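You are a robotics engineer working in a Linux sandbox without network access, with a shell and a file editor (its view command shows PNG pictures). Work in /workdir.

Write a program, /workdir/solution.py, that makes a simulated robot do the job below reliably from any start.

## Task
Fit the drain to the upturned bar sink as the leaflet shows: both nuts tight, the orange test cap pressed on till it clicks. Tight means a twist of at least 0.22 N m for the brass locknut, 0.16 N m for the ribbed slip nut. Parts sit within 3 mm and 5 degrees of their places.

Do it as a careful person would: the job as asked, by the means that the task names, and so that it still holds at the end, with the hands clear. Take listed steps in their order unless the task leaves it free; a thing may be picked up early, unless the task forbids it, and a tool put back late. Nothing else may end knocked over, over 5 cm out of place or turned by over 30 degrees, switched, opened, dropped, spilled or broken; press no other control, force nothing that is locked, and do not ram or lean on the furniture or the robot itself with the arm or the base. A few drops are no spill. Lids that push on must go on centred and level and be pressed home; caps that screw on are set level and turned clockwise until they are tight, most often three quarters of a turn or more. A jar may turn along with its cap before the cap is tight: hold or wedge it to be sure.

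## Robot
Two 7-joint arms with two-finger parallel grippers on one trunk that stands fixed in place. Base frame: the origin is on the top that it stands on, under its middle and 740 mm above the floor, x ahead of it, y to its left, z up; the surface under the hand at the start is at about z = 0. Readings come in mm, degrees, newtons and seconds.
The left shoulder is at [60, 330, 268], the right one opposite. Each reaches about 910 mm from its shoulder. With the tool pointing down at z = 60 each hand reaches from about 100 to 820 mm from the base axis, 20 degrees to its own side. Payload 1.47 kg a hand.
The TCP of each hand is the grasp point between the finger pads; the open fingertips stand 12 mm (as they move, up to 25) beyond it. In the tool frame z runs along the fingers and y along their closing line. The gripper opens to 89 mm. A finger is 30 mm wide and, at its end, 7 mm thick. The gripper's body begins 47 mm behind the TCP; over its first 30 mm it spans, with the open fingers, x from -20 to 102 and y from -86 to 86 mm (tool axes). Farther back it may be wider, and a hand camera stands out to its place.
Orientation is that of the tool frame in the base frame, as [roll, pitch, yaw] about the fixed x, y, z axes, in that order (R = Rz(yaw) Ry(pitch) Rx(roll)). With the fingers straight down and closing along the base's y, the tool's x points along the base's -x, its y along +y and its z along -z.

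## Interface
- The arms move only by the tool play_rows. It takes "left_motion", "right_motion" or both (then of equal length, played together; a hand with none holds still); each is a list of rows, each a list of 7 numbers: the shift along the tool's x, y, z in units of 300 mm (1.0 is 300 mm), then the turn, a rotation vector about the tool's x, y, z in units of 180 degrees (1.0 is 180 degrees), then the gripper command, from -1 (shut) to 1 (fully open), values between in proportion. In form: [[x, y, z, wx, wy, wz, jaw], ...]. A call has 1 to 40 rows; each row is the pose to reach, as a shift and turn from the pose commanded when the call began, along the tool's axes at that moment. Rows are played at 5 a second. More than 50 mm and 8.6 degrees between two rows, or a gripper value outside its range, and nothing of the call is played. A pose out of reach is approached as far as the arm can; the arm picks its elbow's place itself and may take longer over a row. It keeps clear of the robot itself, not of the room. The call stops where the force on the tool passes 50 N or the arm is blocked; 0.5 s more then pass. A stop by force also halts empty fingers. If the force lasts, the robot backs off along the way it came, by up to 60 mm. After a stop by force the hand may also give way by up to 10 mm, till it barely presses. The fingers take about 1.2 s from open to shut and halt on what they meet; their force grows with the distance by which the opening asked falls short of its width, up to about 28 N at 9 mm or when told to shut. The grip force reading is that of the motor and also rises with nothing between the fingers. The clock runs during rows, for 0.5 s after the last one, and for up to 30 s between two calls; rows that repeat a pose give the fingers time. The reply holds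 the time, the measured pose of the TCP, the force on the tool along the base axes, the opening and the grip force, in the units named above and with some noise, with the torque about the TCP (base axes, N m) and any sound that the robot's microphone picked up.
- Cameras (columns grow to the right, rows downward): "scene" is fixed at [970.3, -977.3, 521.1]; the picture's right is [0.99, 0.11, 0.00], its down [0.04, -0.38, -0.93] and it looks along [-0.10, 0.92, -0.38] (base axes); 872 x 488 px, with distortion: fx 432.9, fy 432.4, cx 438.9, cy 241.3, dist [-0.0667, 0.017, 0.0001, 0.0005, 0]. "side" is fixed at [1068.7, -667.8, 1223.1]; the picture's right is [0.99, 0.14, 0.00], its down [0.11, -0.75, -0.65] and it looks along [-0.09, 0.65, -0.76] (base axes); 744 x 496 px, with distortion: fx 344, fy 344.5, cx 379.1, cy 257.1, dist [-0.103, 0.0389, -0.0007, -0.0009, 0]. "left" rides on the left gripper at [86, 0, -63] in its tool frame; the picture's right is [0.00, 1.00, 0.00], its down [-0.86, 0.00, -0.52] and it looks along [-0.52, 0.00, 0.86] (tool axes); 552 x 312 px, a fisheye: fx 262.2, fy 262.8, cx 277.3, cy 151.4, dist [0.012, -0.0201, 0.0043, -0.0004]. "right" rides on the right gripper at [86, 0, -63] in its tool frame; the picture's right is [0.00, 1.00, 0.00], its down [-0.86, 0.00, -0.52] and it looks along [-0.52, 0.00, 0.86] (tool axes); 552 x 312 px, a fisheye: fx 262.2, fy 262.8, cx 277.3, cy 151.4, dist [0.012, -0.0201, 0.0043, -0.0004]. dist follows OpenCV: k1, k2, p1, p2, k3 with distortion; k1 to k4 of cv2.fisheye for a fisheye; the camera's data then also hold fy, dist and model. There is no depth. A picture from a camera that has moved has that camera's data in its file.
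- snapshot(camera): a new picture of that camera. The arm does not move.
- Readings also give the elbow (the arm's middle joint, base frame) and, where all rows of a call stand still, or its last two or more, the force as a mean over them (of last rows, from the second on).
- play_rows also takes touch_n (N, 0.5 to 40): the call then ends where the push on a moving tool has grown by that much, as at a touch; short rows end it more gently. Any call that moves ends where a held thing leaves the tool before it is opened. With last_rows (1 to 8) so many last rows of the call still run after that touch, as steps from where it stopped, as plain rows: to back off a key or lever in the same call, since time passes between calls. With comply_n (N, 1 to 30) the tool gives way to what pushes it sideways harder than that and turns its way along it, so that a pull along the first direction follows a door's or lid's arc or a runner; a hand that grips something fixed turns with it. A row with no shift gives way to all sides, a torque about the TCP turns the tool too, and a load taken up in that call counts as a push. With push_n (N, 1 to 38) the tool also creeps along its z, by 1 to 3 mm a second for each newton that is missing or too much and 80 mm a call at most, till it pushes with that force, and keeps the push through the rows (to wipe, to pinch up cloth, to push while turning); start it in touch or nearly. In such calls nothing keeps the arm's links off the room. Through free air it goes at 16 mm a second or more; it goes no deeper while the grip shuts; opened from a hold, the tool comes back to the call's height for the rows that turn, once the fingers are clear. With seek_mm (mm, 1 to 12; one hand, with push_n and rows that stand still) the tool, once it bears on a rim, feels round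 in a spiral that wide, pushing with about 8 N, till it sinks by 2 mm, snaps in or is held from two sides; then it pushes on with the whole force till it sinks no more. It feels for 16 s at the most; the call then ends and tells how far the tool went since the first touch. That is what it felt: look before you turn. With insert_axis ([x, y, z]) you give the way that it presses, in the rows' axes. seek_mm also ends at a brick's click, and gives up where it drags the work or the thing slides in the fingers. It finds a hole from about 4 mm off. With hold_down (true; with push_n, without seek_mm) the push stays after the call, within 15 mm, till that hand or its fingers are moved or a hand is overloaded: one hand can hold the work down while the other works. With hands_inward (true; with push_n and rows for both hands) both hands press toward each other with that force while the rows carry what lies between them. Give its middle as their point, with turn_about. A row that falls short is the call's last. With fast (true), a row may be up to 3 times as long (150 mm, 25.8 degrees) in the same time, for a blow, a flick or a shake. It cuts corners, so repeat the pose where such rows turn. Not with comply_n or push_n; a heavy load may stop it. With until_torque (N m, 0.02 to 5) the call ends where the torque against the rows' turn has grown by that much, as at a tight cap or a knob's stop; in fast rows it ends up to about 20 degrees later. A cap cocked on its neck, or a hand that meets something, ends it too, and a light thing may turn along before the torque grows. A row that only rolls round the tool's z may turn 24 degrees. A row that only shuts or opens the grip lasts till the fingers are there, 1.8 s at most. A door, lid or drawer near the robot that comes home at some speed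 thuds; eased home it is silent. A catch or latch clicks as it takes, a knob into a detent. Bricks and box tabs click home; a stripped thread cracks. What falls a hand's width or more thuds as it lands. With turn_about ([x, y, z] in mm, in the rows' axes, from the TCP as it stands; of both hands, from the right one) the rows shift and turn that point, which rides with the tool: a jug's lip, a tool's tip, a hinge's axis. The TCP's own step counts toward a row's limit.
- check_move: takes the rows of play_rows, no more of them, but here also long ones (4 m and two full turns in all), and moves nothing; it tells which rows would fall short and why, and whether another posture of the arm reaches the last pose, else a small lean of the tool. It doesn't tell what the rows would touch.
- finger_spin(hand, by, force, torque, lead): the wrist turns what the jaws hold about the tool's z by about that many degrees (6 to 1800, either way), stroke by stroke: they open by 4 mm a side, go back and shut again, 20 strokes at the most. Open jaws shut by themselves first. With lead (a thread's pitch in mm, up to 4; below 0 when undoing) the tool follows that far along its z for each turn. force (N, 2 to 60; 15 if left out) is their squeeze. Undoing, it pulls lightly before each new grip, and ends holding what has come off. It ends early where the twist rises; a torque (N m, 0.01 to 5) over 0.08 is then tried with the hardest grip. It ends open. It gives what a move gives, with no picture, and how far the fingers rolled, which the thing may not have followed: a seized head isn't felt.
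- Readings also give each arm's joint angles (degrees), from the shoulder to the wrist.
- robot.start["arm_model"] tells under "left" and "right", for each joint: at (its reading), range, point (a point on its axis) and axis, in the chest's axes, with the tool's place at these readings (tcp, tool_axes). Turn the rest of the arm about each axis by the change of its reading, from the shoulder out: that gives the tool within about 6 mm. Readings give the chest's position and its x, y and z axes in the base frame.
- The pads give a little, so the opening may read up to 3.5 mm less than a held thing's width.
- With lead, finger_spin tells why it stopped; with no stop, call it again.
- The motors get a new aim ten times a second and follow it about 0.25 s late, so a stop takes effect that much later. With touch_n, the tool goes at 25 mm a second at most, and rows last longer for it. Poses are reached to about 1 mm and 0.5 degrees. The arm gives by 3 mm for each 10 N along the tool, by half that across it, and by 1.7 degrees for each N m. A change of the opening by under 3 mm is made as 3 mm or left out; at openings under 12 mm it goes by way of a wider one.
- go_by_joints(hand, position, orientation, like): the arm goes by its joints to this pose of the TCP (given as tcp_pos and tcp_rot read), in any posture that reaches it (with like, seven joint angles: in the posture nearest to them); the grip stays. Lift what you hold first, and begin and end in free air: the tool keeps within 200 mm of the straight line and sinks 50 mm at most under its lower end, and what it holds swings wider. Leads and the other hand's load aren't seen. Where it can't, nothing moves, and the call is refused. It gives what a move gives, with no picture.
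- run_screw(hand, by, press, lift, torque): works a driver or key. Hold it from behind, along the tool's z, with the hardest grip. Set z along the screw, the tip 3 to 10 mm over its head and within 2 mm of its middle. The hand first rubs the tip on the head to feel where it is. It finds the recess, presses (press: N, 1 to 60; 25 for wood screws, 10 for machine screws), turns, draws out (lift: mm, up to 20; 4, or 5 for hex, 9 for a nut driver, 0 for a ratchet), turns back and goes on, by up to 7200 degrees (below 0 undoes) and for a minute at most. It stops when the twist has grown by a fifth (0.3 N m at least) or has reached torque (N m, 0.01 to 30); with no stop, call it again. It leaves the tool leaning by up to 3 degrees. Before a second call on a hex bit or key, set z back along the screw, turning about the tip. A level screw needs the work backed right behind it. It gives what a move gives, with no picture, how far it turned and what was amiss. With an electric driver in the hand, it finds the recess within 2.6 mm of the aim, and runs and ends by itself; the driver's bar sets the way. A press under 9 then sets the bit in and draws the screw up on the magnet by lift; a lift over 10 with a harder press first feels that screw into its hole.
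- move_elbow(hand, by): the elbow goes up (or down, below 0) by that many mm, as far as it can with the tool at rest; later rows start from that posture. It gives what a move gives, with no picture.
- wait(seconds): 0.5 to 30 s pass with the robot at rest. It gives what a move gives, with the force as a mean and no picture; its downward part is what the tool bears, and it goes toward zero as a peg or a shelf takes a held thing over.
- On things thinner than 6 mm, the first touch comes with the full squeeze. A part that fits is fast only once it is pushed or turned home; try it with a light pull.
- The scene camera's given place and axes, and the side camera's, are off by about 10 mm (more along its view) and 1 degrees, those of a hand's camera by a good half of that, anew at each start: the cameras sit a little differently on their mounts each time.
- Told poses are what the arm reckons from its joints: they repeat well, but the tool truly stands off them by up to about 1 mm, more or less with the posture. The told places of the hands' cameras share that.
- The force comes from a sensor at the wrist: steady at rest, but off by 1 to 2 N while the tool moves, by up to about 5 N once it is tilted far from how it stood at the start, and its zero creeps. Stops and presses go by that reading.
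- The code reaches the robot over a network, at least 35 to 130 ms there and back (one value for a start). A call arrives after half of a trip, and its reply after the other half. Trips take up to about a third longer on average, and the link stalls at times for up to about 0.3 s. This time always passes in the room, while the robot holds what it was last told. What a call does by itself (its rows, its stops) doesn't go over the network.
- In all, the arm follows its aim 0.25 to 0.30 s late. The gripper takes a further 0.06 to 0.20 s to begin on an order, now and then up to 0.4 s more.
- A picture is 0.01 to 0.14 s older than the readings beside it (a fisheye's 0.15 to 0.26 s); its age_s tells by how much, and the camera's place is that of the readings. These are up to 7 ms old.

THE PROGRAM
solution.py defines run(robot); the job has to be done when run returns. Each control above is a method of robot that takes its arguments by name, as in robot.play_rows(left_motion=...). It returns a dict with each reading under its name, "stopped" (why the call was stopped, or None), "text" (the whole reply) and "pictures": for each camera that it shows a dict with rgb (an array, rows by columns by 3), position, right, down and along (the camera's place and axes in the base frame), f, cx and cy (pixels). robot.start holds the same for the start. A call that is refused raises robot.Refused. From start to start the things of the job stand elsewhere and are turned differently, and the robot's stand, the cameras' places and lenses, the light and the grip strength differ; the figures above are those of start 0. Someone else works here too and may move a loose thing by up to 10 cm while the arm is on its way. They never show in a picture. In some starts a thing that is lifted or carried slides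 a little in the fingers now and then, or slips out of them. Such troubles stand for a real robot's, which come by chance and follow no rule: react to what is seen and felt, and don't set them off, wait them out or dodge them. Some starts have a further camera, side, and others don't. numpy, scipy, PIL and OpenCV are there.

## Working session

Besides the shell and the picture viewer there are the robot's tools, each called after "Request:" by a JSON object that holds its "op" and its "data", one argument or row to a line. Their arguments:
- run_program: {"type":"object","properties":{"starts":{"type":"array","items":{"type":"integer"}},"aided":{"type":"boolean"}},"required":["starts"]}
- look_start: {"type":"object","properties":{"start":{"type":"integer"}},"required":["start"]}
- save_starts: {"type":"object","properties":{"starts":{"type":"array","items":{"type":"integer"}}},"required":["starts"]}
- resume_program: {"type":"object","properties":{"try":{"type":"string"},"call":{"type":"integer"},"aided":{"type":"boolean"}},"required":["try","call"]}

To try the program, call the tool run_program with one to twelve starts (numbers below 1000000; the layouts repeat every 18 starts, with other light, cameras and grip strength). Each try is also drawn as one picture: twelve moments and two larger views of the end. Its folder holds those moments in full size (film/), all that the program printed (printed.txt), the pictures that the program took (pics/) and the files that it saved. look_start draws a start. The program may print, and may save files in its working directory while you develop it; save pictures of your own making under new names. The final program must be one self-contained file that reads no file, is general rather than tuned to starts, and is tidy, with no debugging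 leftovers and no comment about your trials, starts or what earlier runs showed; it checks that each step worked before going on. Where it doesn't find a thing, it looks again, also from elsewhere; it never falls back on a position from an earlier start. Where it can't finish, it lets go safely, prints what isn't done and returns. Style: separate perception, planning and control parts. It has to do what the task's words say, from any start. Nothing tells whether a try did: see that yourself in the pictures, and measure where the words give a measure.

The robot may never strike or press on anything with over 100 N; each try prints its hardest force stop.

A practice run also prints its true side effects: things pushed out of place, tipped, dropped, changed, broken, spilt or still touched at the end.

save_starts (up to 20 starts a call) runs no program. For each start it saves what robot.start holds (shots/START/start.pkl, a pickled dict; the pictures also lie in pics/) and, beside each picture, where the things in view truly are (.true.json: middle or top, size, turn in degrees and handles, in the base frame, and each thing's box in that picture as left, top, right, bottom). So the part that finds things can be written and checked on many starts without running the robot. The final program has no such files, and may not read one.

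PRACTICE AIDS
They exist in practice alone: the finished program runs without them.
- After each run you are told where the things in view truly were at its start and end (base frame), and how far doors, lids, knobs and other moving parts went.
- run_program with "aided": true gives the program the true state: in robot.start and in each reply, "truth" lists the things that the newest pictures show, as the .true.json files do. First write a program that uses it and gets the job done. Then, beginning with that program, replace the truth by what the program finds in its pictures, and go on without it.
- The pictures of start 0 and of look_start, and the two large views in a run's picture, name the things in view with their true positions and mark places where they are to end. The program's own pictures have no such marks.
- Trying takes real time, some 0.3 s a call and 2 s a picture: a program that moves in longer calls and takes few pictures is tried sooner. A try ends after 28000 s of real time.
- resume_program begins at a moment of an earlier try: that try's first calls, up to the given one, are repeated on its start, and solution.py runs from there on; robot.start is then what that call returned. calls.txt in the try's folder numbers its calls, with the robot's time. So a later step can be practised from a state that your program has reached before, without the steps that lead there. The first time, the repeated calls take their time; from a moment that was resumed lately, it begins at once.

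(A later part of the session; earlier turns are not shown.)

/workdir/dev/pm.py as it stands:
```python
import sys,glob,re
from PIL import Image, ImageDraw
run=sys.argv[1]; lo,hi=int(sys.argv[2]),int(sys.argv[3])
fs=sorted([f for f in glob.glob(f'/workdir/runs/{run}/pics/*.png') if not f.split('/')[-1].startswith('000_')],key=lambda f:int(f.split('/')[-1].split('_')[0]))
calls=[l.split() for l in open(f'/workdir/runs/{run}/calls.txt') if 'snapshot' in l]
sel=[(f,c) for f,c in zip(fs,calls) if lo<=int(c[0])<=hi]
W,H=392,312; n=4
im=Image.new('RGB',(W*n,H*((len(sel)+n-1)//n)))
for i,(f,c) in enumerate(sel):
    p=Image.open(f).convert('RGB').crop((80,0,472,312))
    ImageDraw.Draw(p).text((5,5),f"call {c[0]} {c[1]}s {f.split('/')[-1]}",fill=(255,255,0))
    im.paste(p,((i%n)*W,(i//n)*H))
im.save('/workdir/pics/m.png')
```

View /workdir/pics/m230a.png

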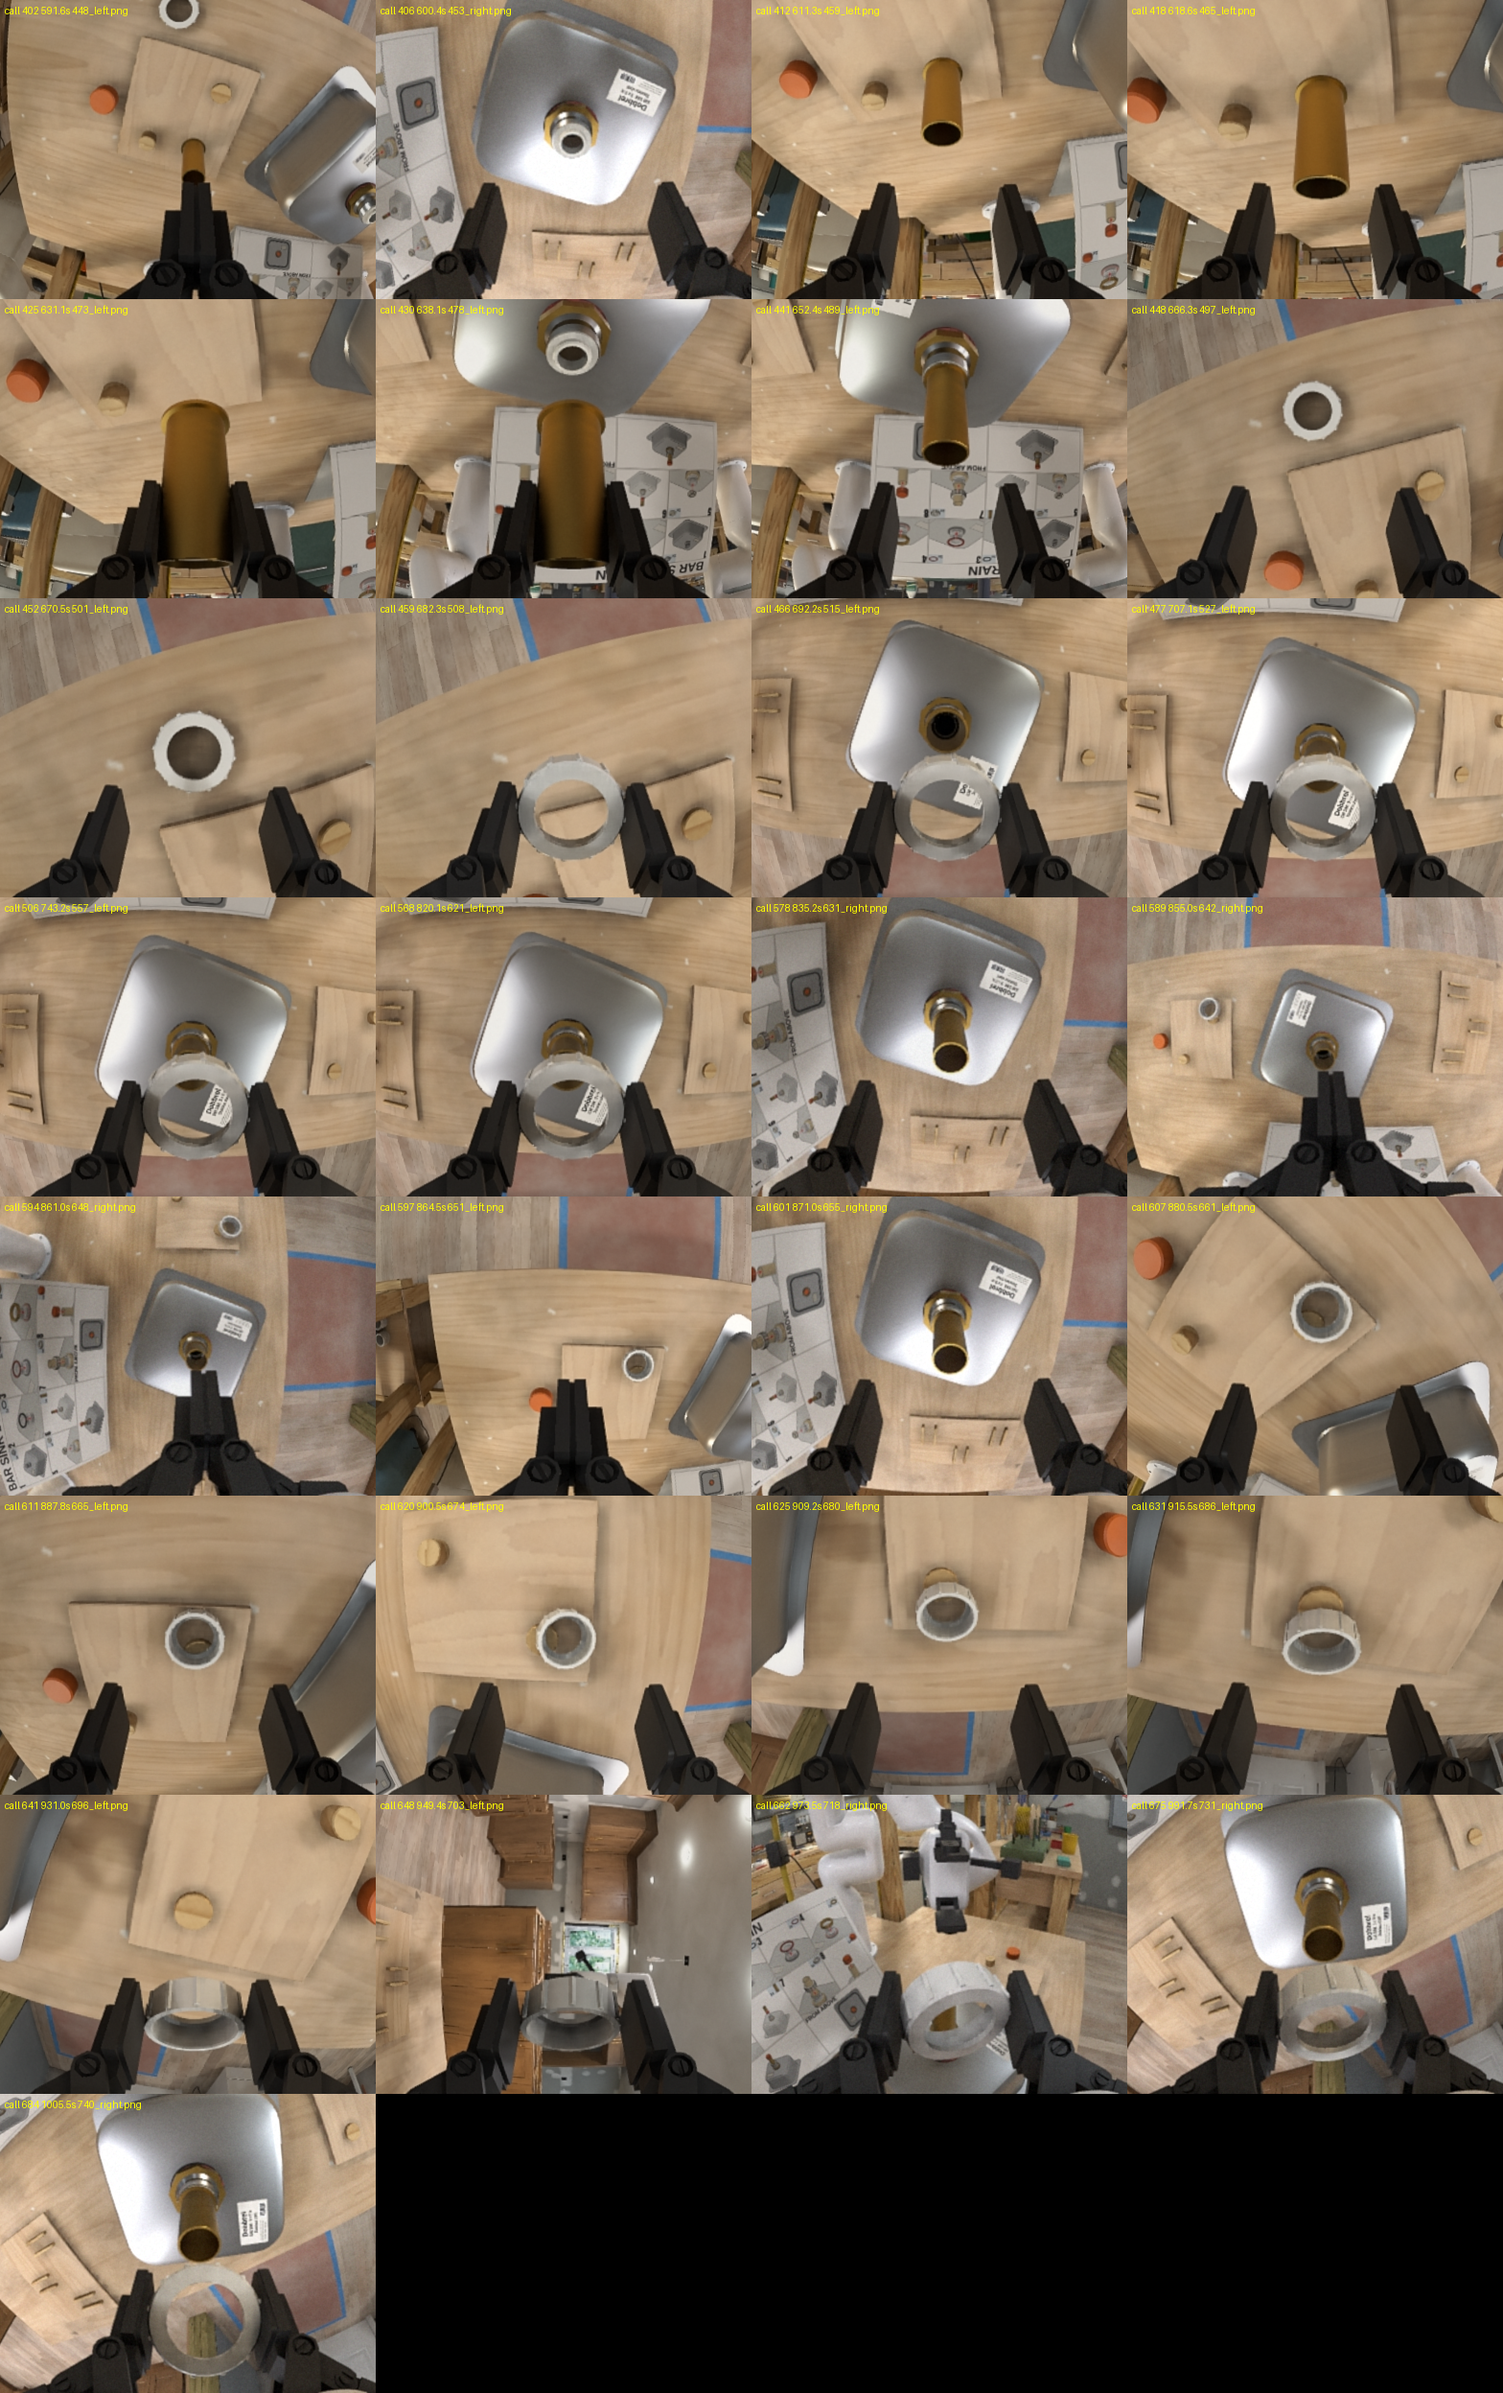

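View /workdir/pics/m230b.png

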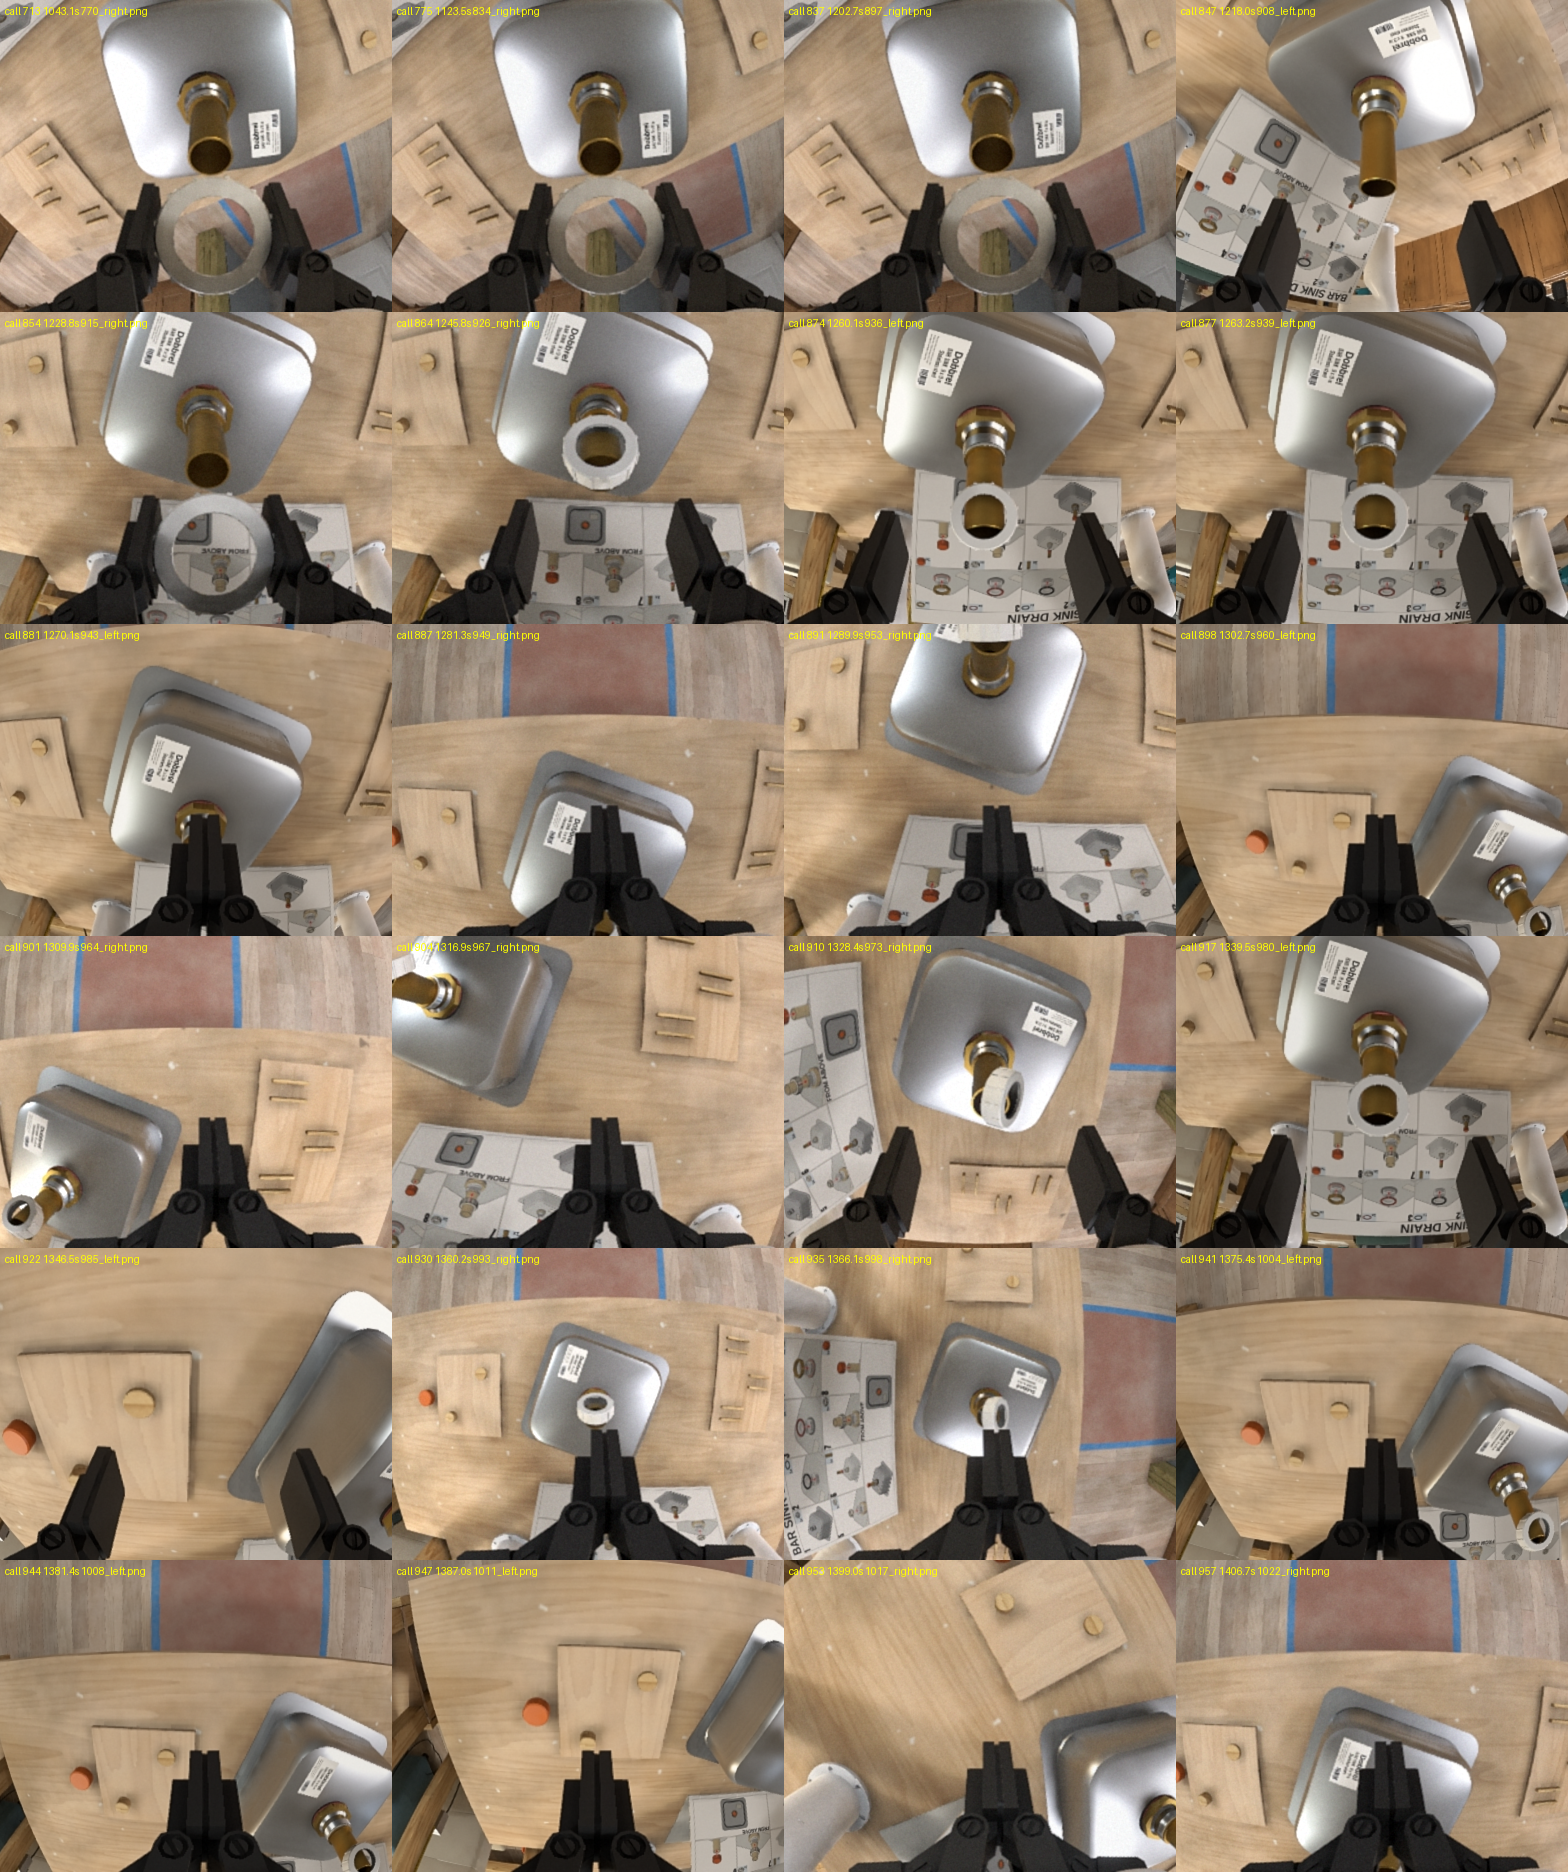

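```bash
cd /workdir; cat src/f_grasp.py
```

```text
PRE_OPEN, PINCH_OPENING = 15.0, 40.0
TAMPS = ((44.0, 117.0), (50.0, 0.0))  # openings, and how low the spigot lets the fingertips go with each
STANDOFFS = (115.0, 50.0)
PALM = 47.0
STROKE_RESERVE = 30.0
DRAG, HANDOVER_GAP = 40.0, 70.0
FLAT = 8.0          # a part that is tilted less is taken to lie flat
WASHER_LEAN = 17.0  # with more, the fingers meet the spigot before the washer's collar is in it
SLANTS = ((50, 0), (58, 2), (42, 4), (68, 6), (80, 12), (90, 16), (100, 22), (115, 44), (130, 48))  # angle, cost
CAMERA_PLACE, CAMERA_AXIS = vec(86, 0, -63), unit(vec(-0.52, 0, 0.86))


def leaning(yaw, lean):
    """Tool orientation with the camera on the side `yaw`, and the fingers tipped towards that side by `lean`."""
    return pointing_down(yaw) @ turn((0, lean, 0))


def view_options(target, distance, yaw, lean, freedom=30):
    """Tool poses from which the hand's camera has the target in the middle, as near to the given view as may be."""
    options = []
    for turned, tipped, nearer in itertools.product(range(-freedom, freedom + 1, 15), (0, -12, 12, -24, 24), (0, 0.12)):
        axes = leaning(yaw + turned, lean + tipped)
        tool = Pose(target - axes @ (CAMERA_PLACE + distance * (1 - nearer) * CAMERA_AXIS), axes)
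        options.append(Option(0.3 * abs(turned) + 0.5 * abs(tipped) + 60 * nearer, [tool]))
    return options


def floor_under(part, pose):
    """Height that the fingertips may go down to beside a part; astride the rings' rails that is their board."""
    level = min(LEVELS, key=lambda height: abs(height - part.shape.lowest(pose)))
    return BOARD_TOP if level == RAIL_TOP and not part.offset else level


def takes_with_corners(part, pose, axes):
    """Whether the fingers lean so far that the friction ring lies between their corners."""
    return part is FRICTION_RING and abs(axes[:, 0] @ pose.axis) > 0.5


def grasp_pose(part, pose, axes, floor):
    """Tool pose that holds the part with this orientation, and how far the fingertips then reach past its band.

    Leaning fingers meet the floor with one corner; where that leaves too little hold, the part is taken nearer to it.
    """
    band, slope = pose.place(vec(0, 0, part.band)) + part.offset * axes[:, 1], axes[2, 0]
    corner = 15.0 * abs(slope) + (part.width / 2 + 7) * abs(axes[2, 1])
    room = band[2] - corner - floor - (0.6 if part.offset else 0.0 if part in RINGS else 1.5)
    lacking = (part.overlap[1] + 1.2) * -axes[2, 2] - room
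    by_corner = abs(slope) > 0.15 and pose.tilt < 60 and not part.offset
    most_aside = 15.0 if takes_with_corners(part, pose, axes) else 7.0
    aside = np.clip(lacking / abs(slope), 0, most_aside) if by_corner else 0.0
    overlap = min(part.overlap[0], (room + aside * abs(slope)) / -axes[2, 2])
    return Pose(band - axes @ vec(-aside * np.sign(slope), 0, fingertip(part.width) - overlap), axes), overlap


def lying_orientations(pose):
    """Tool orientations that close across a lying tube, at several angles to its axis, each with what it costs."""
    side = unit(np.cross(UP, pose.axis))
    for (slant, cost), flip in itertools.product(SLANTS, (1, -1)):
        down = turn(side, -slant) @ -pose.axis
        yield np.column_stack([np.cross(flip * side, down), flip * side, down]), cost


def upright_orientations(cell, part, pose, across):
    """Tool orientations whose closing line is square to the part's axis, each with what it costs.

    `across` is the bearing at which the fingers had best close, if there is one.
    """
    if part.shape.flats:
        yaws = bearing(pose.axes[:, 0]) + 22.5 + np.arange(0, 360, 45)
    else:
        yaws = np.arange(0, 360, 15) + (bearing((cell.board or cell.bench).axes[:, 0]) if across is None else across)
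    for yaw, lean in itertools.product(yaws, (0, 12, -12, 24, -24, 36, -36)):
        closing = unit(np.cross(-pose.axis, heading(yaw)))
        axes = np.column_stack([np.cross(closing, -pose.axis), closing, -pose.axis]) @ turn((0, lean, 0))
        askew = 0.0 if across is None else abs(wrap(yaw - 90 - across, 180))
        if axes[2, 2] < -0.72 and askew < 28:
            yield axes, 0.9 * abs(lean) + 0.6 * askew + 40 * abs(closing[2])


def ledge_under(part, pose):
    """The board whose edge the friction ring may lie across if it is aslant, as far under it as there is room."""
    if part is not FRICTION_RING or pose.tilt < FLAT:
        return []
    edge = (pose.centre[2] + part.shape.low - BOARD_TOP) / np.tan(np.radians(pose.tilt))
    downhill = turn(UP, bearing(pose.axis))
    return [Block(at_height(pose.centre + (edge - 50) * downhill[:, 0], 0), vec(50, 50, BOARD_TOP), downhill)]


def grasp_shifts(part, pose, axes):
    """Where a part is taken if something is in the fingers' way: the tube nearer to its flange, a ring downhill."""
    if part is TAILPIECE and pose.tilt > 60:
        return np.outer((0, 15, 30), -pose.axis)
    if ledge_under(part, pose) and abs(axes[2, 0]) < 0.15:
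        return np.outer((0, 5, 10), axes[:, 0] * np.sign(axes[:2, 0] @ pose.axis[:2]))
    return np.zeros((1, 3))


def grasp_options(cell, part, across=None, failed=()):
    """Ways to take a loose part; those like the tool poses that have failed cost more.

    The fingers' rounded ends ride up over the thin friction ring, so a shallow hold of it is the last resort, unless
    it is with their corners.
    """
    pose, options, last_resorts = cell.loose[part], [], []
    lowest, pose = floor_under(part, pose), pose.turned_over() if pose.tilt > 120 else pose
    blocks = cell.part_blocks(but=part) + [cell.bowl(-10 if lowest == BOWL_TOP else 0)]
    if gap_xy(pose.centre, cell.sink.centre) > 12:
        blocks += [shape.bounds(at) for shape, at in cell.stack()]
    boards, floors = cell.board_blocks() + ledge_under(part, pose), sorted({lowest, max(lowest, BOARD_TOP)})
    orientations = lying_orientations(pose) if pose.tilt > 60 else upright_orientations(cell, part, pose, across)
    for axes, cost in orientations:
        for shift, floor in itertools.product(grasp_shifts(part, pose, axes), floors):
            tool, overlap = grasp_pose(part, Pose(pose.centre + shift, pose.axes), axes, floor)
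            poses = [tool.drawn_back(distance) for distance in STANDOFFS] + [tool]
            near = blocks + (boards if floor < BOARD_TOP else [])
            gap = min(hand_gap(at, part.width + PRE_OPEN, near) for at in (poses[1], tool.drawn_back(25), tool))
            repeats = sum((axes[:, 1] @ other.axes[:, 1]) ** 4 + (axes[:, 0] @ other.axes[:, 0] > 0.99)
                          for other in failed if gap_xy(other.centre, tool.centre) < 25)
            if overlap < part.overlap[1] or gap <= 1.5:
                continue
            drawbacks = max(15 - gap, 0) + 15 * (floor > lowest) + 1.2 * np.linalg.norm(shift) + 40 * repeats
            option = Option(cost + drawbacks, poses, overlap - part.overlap[1])
            if part is not FRICTION_RING or overlap > 3.0 or takes_with_corners(part, pose, axes):
                options.append(option)
                break
            last_resorts.append(option)
    return options or last_resorts


def drag_options(cell, part):
    """Ways to draw a part away from the bowl with a corner of the shut fingers: above, near, down and away."""
    pose, blocks, options = cell.loose[part], [cell.bowl(), *cell.part_blocks(but=part)], []
    local = cell.sink.local(pose.centre)[:2]
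    if not 0 < np.abs(local).max() - BOWL_HALF < 70 or pose.centre[2] > 50:
        return []
    out = cell.sink.axes[:, :2] @ (np.sign(local) * (np.abs(local) == np.abs(local).max()))
    slack = max(part.shape.profile[:, 0].min() - 5, 0) if pose.tilt < 60 else 0.0
    for askew, lean in itertools.product((0, 20, -20, 40, -40), (-20, -28, 40, 48)):
        axes = leaning(bearing(out) + askew + 180 * (lean > 0), lean)
        down = Pose(at_height(pose.centre, -3) - axes @ vec(-15 * np.sign(lean), 0, fingertip(0)), axes)
        near, away = down.raised(2 * pose.centre[2] + 12), Pose(down.centre + (DRAG + slack) * out, axes)
        gap = min(hand_gap(at, 0.0, blocks) for at in (near, down, away))
        if gap > 1.5:
            options.append(Option(0.2 * abs(askew) + max(15 - gap, 0), [near.drawn_back(130), near, down, away]))
    return options


def shove_options(cell, part):
    """Ways to push a ring on the spigot's top to the middle with the shut fingers: above, near, down and across."""
    ring, options = cell.fitted[part].centre, []
    way, height = unit(at_height(cell.sink.centre - ring, 0)), SPIGOT_TOP + 1.2 + fingertip(0)
    for angle in (0, 180, 25, -25, 155, -155):
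        axes = pointing_down(bearing(way) + angle)
        down, across = (Pose(at_height(point, height), axes) for point in (ring - 4 * way, cell.sink.centre + 10 * way))
        options.append(Option(0.4 * abs(wrap(angle, 180)), [down.raised(70), down.raised(15), down, across]))
    return options


def offer_options(cell, held, side):
    """Ways to hold a part out to the hand on that side, top first and away from the stack."""
    options = []
    for x, y, askew, roll in itertools.product((450, 550, 650), (-200, 0, 200), (0, -30, 30), range(0, 360, 45)):
        pose = Pose(vec(x, y, 330), frame_on(heading(90 * side + askew)) @ turn(UP, roll))
        if gap_xy(pose.centre, cell.sink.centre) > 110:
            options.append(Option(0.1 * abs(askew) + 0.02 * abs(y), [held.carrier(pose)]))
    return options


def takeover_options(part, pose, giver):
    """Ways to take a part from its top end, the fingers between those of the hand that gives it: far, and near."""
    options = []
    for flip, lean in itertools.product((1, -1), (0, 12, 24)):
        closing = flip * unit(np.cross(pose.axis, giver.axes[:, 1]))
        axes = np.column_stack([np.cross(closing, -pose.axis), closing, -pose.axis]) @ turn((0, lean, 0))
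        tool = Pose(pose.place(part.band * UP) - axes[:, 2] * (fingertip(part.width) - part.overlap[0]), axes)
        options.append(Option(0.2 * lean, [tool.drawn_back(2 * HANDOVER_GAP), tool.drawn_back(HANDOVER_GAP)]))
    return options


def lay_down_options(cell, part, held, origin):
    """Ways to lay a part on the bare bench near where it lay, turned to any side."""
    lying, options = part.flattened(origin), []
    rest = lying.centre[2] - part.shape.lowest(lying)
    for offset, angle in itertools.product(disc(380, 45), range(0, 360, 45)):
        pose = Pose(at_height(lying.centre + offset, rest), turn(UP, angle) @ lying.axes)
        if cell.is_free(pose.place(np.outer((-25, 0, 25), UP)), 42):
            tool = held.carrier(pose)
            options.append(Option(np.linalg.norm(offset) / 4, [tool.raised(110), tool.raised(15), tool]))
    return options


def tool_holding(held, centre, yaw):
    """Tool pose that puts a held part upright at `centre`, with the fingers closing along `yaw` - 90."""
    side = unit(vec(0, 1, 0) - held.axis * held.axis[1])
    axes = turn(UP, yaw) @ np.array([np.cross(held.axis, side), -side, held.axis])
    return Pose(centre - axes @ held.centre, axes)


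def lowering(cell, part, held, target, yaw):
    """Tool poses that bring a held part down on the stack: high enough to see, just over the top, and at the lowest."""
    top, tips = cell.stack_top(), held.local(np.array([(x, 0, fingertip(part.width)) for x in (-15, 15)]))
    heights = top + 60 - part.shape.low, top + max(8 - part.shape.low, 6 - tips[:, 2].min()), part.release[0]
    over, near, down = (tool_holding(held, at_height(target, height), yaw) for height in heights)
    palm = down.centre[2] + (PALM - 5) * -down.axis[2] - 20 * abs(down.axes[2, 0])
    return [over, near, down.raised(max(top - palm, 0.0) if part is SLIP_NUT else 0.0)]


def vantage(part, held, tool, point):
    """The nearest pose behind the given one from which the hand's camera sees the point past the held part."""
    back = -unit(at_height(tool.axis, 0))
    axes = turn(np.cross(back, UP), max(130 - tool.tilt, 0)) @ tool.axes
    for distance in range(0, 240, 15):
        at = Pose(tool.centre + distance * back, axes)
        hidden = part.shape.bounds(held.carried_by(at)).hides(point, at.place(CAMERA_PLACE))
        if not hidden and unit(at.local(point) - CAMERA_PLACE) @ CAMERA_AXIS > 0.9:
            return Pose(at.centre + min(distance, 25) * back, axes)
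    return tool


def place_options(cell, part, held, failed_yaws=()):
    """Ways to put a held part on the stack. Their poses: where to look from, then those of the lowering."""
    top, options = at_height(cell.sink.centre, cell.stack_top()), []
    for yaw in range(0, 360, 30):
        poses = lowering(cell, part, held, top, yaw)
        repeats = sum(abs(wrap(yaw - failed)) < 50 for failed in failed_yaws)
        if hand_gap(poses[-1], part.width, [cell.bowl()]) > 0:
            options.append(Option(20.0 * repeats, [vantage(part, held, poses[0], top), *poses]))
    return options


def probe_groups(part):
    """Where a part is tried round the aim, nearest first. Its place is less sure along the pads (x) than across."""
    grid = 1.7 * part.play * np.array([(i + j / 2, 0.866 * j, 0) for i, j in itertools.product(range(-7, 8), repeat=2)])
    far = np.linalg.norm(grid / vec(1.65, 1, 1), axis=1)
    grid, far = grid[np.argsort(far)], np.sort(far)
    return [grid[(far >= low) & (far < high)] for low, high in ((0, 0.1), (0, 1.5), (1.5, 2.5), (2.5, 3.4))]


def wrench_pose(part, nut, yaw):
    """Tool pose whose fingers hold a nut on the spigot."""
    thread = THREADS[part]
    axes = leaning(yaw, thread.lean)
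    return Pose(nut - axes[:, 2] * (fingertip(part.width) - thread.overlap), axes)


def wrench_options(part, pose):
    """Ways to reach a nut and to turn it through a stroke. Their poses: far, near, holding, and along the stroke."""
    yaws = bearing(pose.axes[:, 0]) + 22.5 + np.arange(0, 360, 45) if part.shape.flats else np.arange(0, 360, 20)
    options = []
    for (rank, stroke), yaw in itertools.product(enumerate(THREADS[part].strokes), yaws):
        arc = [wrench_pose(part, pose.centre, yaw - angle) for angle in np.arange(0, stroke + STROKE_RESERVE + 1, 30)]
        options.append(Option(12.0 * rank, [arc[0].drawn_back(100).raised(50), arc[0].drawn_back(55), *arc], stroke))
    return options


def press_options(top):
    """Shut fingertips straight down on a point: high above it, just above it, and pressing."""
    return [Option(0.0, [Pose(top + UP * (fingertip(0) + rise), pointing_down(yaw)) for rise in (70, 6, -15)])
            for yaw in range(0, 360, 30)]


def tamp_options(cell, part, askew):
    """Fingertips astride the spigot, over a ring that is hung up: above it, near it, and down in two stages.

    One finger is best over the ring's high side, or `askew` degrees round from there.
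    """
    tips = [(TAMPS[0][0], SPIGOT_TOP + 45), (TAMPS[0][0], SPIGOT_TOP + 5)]
    tips += [(opening, max(lowest, part.rest + part.shape.high - 1)) for opening, lowest in TAMPS]
    options = []
    for angle in range(0, 360, 30):
        axes = pointing_down(bearing(cell.fitted[part].axis) + 90 + askew + angle)
        poses = [Pose(at_height(cell.sink.centre, z + fingertip(opening)), axes) for opening, z in tips]
        options.append(Option(0.4 * abs(wrap(angle, 180)), poses))
    return options


def park_options(shoulder):
    """Places for an idle hand, out to its own side."""
    options = []
    for angle, reach in itertools.product((30, 10, 50, -10, -25), (480, 560)):
        yaw = np.sign(shoulder[1]) * angle
        tool = Pose(at_height(shoulder + reach * heading(yaw), 300), pointing_down(yaw))
        options.append(Option(0.2 * abs(angle - 30), [tool]))
    return options


def pinch_options(leaflet, shift):
    """Ways to pinch the leaflet's top edge and to slide it along that edge."""
    face, options = leaflet_face(leaflet), []
    for along, side, swing in itertools.product((-40, -100, -160), (90, -90), (0, 20, -20, 40, -40)):
        axes = face.axes @ turn(UP, side) @ turn((0, swing, 0))
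        tool = Pose(face.place(vec(0, along, 18)) - fingertip(0) * axes[:, 2], axes)
        options.append(Option(0.15 * abs(swing), [tool.drawn_back(90), tool, Pose(tool.centre + shift, axes)]))
    return options


def is_hooked(cell, kin, posture):
    """Whether the arm reaches over the rod behind the bench, its elbow behind the rod and short of the free end."""
    rod = cell.rail(300.0)
    elbow = (kin.balls(posture[None])[0, kin.ball_link == 2][-1] - rod.centre) @ rod.axes
    return kin.clearance(posture[None], [rod])[0] < 0 and elbow[0] < 0 and elbow[1] > 70 - rod.half[1]


def unhooking(posture):
    """Postures that lead the left arm's elbow round the rod's free end, leaning back while the shoulder swings."""
    return np.array([posture,
                     (min(posture[0], 0), -58, 0, 120, 0, 70, 0.8 * posture[6]),
                     (-72, -70, 0, 103, 0, 64, 0.4 * posture[6]),
                     (-105, -67, 15, 102, 0, 62, 0.2 * posture[6]),
                     (-110, -40, 70, 105, 10, 62, 0),
                     (-125, -22, 120, 105, 15, 60, 0)])


def leaflet_shift(cell, kin, route):
    """The least slide of the leaflet along its edge that takes it out of the route's way."""
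    postures = evenly_spaced(route, 80)
    for distance in range(0, 200, 10):
        shift = -distance * cell.leaflet.axes[:, 1]
        moved = replace(cell, leaflet=Pose(cell.leaflet.centre + shift, cell.leaflet.axes))
        if kin.gaps(postures, moved.leaflet_blocks())[:, :-1].min() > 18:
            return shift
    raise Setback("the leaflet cannot be moved out of the left arm's way")
```

```bash
cd /workdir; cat dev/raw.py; awk '{printf "%s:%s:%s ", $1,$2,substr($4,1,2)}' runs/090_start235/calls.txt | cut -d' ' -f290-400; python dev/pm.py 090_start235 305 400
```

```text
import sys,glob,json,pickle; sys.path.insert(0,'/workdir')
from solution import *
from PIL import Image
np.set_printoptions(precision=2,suppress=True,linewidth=200)
CAM=Pose(CAMERA_PLACE,np.column_stack([vec(0,1,0),np.cross(CAMERA_AXIS,vec(0,1,0)),CAMERA_AXIS]))
def load(run,name,opening=72,wood=None):
    p=json.load(open(f'/workdir/runs/{run}/pics/{name}.json')); p['rgb']=np.array(Image.open(f'/workdir/runs/{run}/pics/{name}.png').convert('RGB'))
    cam=Pose(np.array(p['position']),Rotation.from_matrix(np.column_stack([p['right'],p['down'],p['along']])).as_matrix())
    return View(p,CAM.carrier(cam),opening,(),wood)
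def cell_of(st):
    P=lambda p:p and Pose(*p)
    return Cell(bench=P(st['bench']),leaflet=P(st['leaflet']),sink=P(st['sink']),board=P(st['board']),loose={PARTS[k]:P(v) for k,v in st['loose'].items()},fitted={PARTS[k]:P(v) for k,v in st['fitted'].items()},unhooked=True)
290:442.2:wa 291:442.3:sn 292:444.4:pl 293:445.3:pl 294:446.2:pl 295:447.1:pl 296:451.2:pl 297:452.6:pl 298:454.1:pl 299:455.4:pl 300:456.5:wa 301:456.6:sn 302:460.8:go 303:462.4:go 304:464.1:go 305:465.4:go 306:466.6:go 307:467.7:go 308:468.7:go 309:469.6:go 310:471.6:go 311:472.7:wa 312:472.8:sn 313:475.6:pl 314:476.9:pl 315:477.8:pl 316:478.7:pl 317:479.5:pl 318:480.4:pl 319:483.4:pl 320:484.7:pl 321:486.0:pl 322:487.1:wa 323:487.2:sn 324:489.9:go 325:491.2:go 326:492.9:go 327:494.7:go 328:496.0:go 329:497.3:go 330:498.3:go 331:499.4:pl 332:500.5:wa 333:500.6:sn 334:506.1:go 335:507.4:go 336:508.8:go 337:510.1:go 338:511.3:go 339:512.6:go 340:513.9:go 341:515.2:go 342:517.2:go 343:519.6:go 344:521.1:go 345:522.2:wa 346:522.4:sn 347:526.1:go 348:527.4:go 349:528.4:go 350:529.3:go 351:530.4:wa 352:530.5:sn 353:535.4:go 354:536.9:go 355:539.3:go 356:540.6:go 357:541.9:go 358:543.2:go 359:544.5:go 360:545.8:go 361:547.1:go 362:548.4:go 363:549.7:go 364:550.9:wa 365:551.0:sn 366:553.7:pl 367:554.6:pl 368:555.5:pl 369:556.3:pl 370:557.5:wa 371:557.5:sn 372:560.1:pl 373:561.0:pl 374:561.9:pl 375:562.8:pl 376:566.8:pl 377:568.3:pl 378:569.8:pl 379:571.3:pl 380:572.4:pl 381:577.4:go 382:578.3:go 383:579.7:go 384:581.0:go 385:582.3:go 386:583.6:go 387:584.9:go 388:586.2:go 389:587.5:go 390:588.9:go 391:590.2:go 392:591.5:go 393:592.9:go 394:594.2:go 395:595.5:go 396:596.6:wa 397:596.7:sn 398:602.8:go 399:603.9:wa 400:604.0:sn
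```

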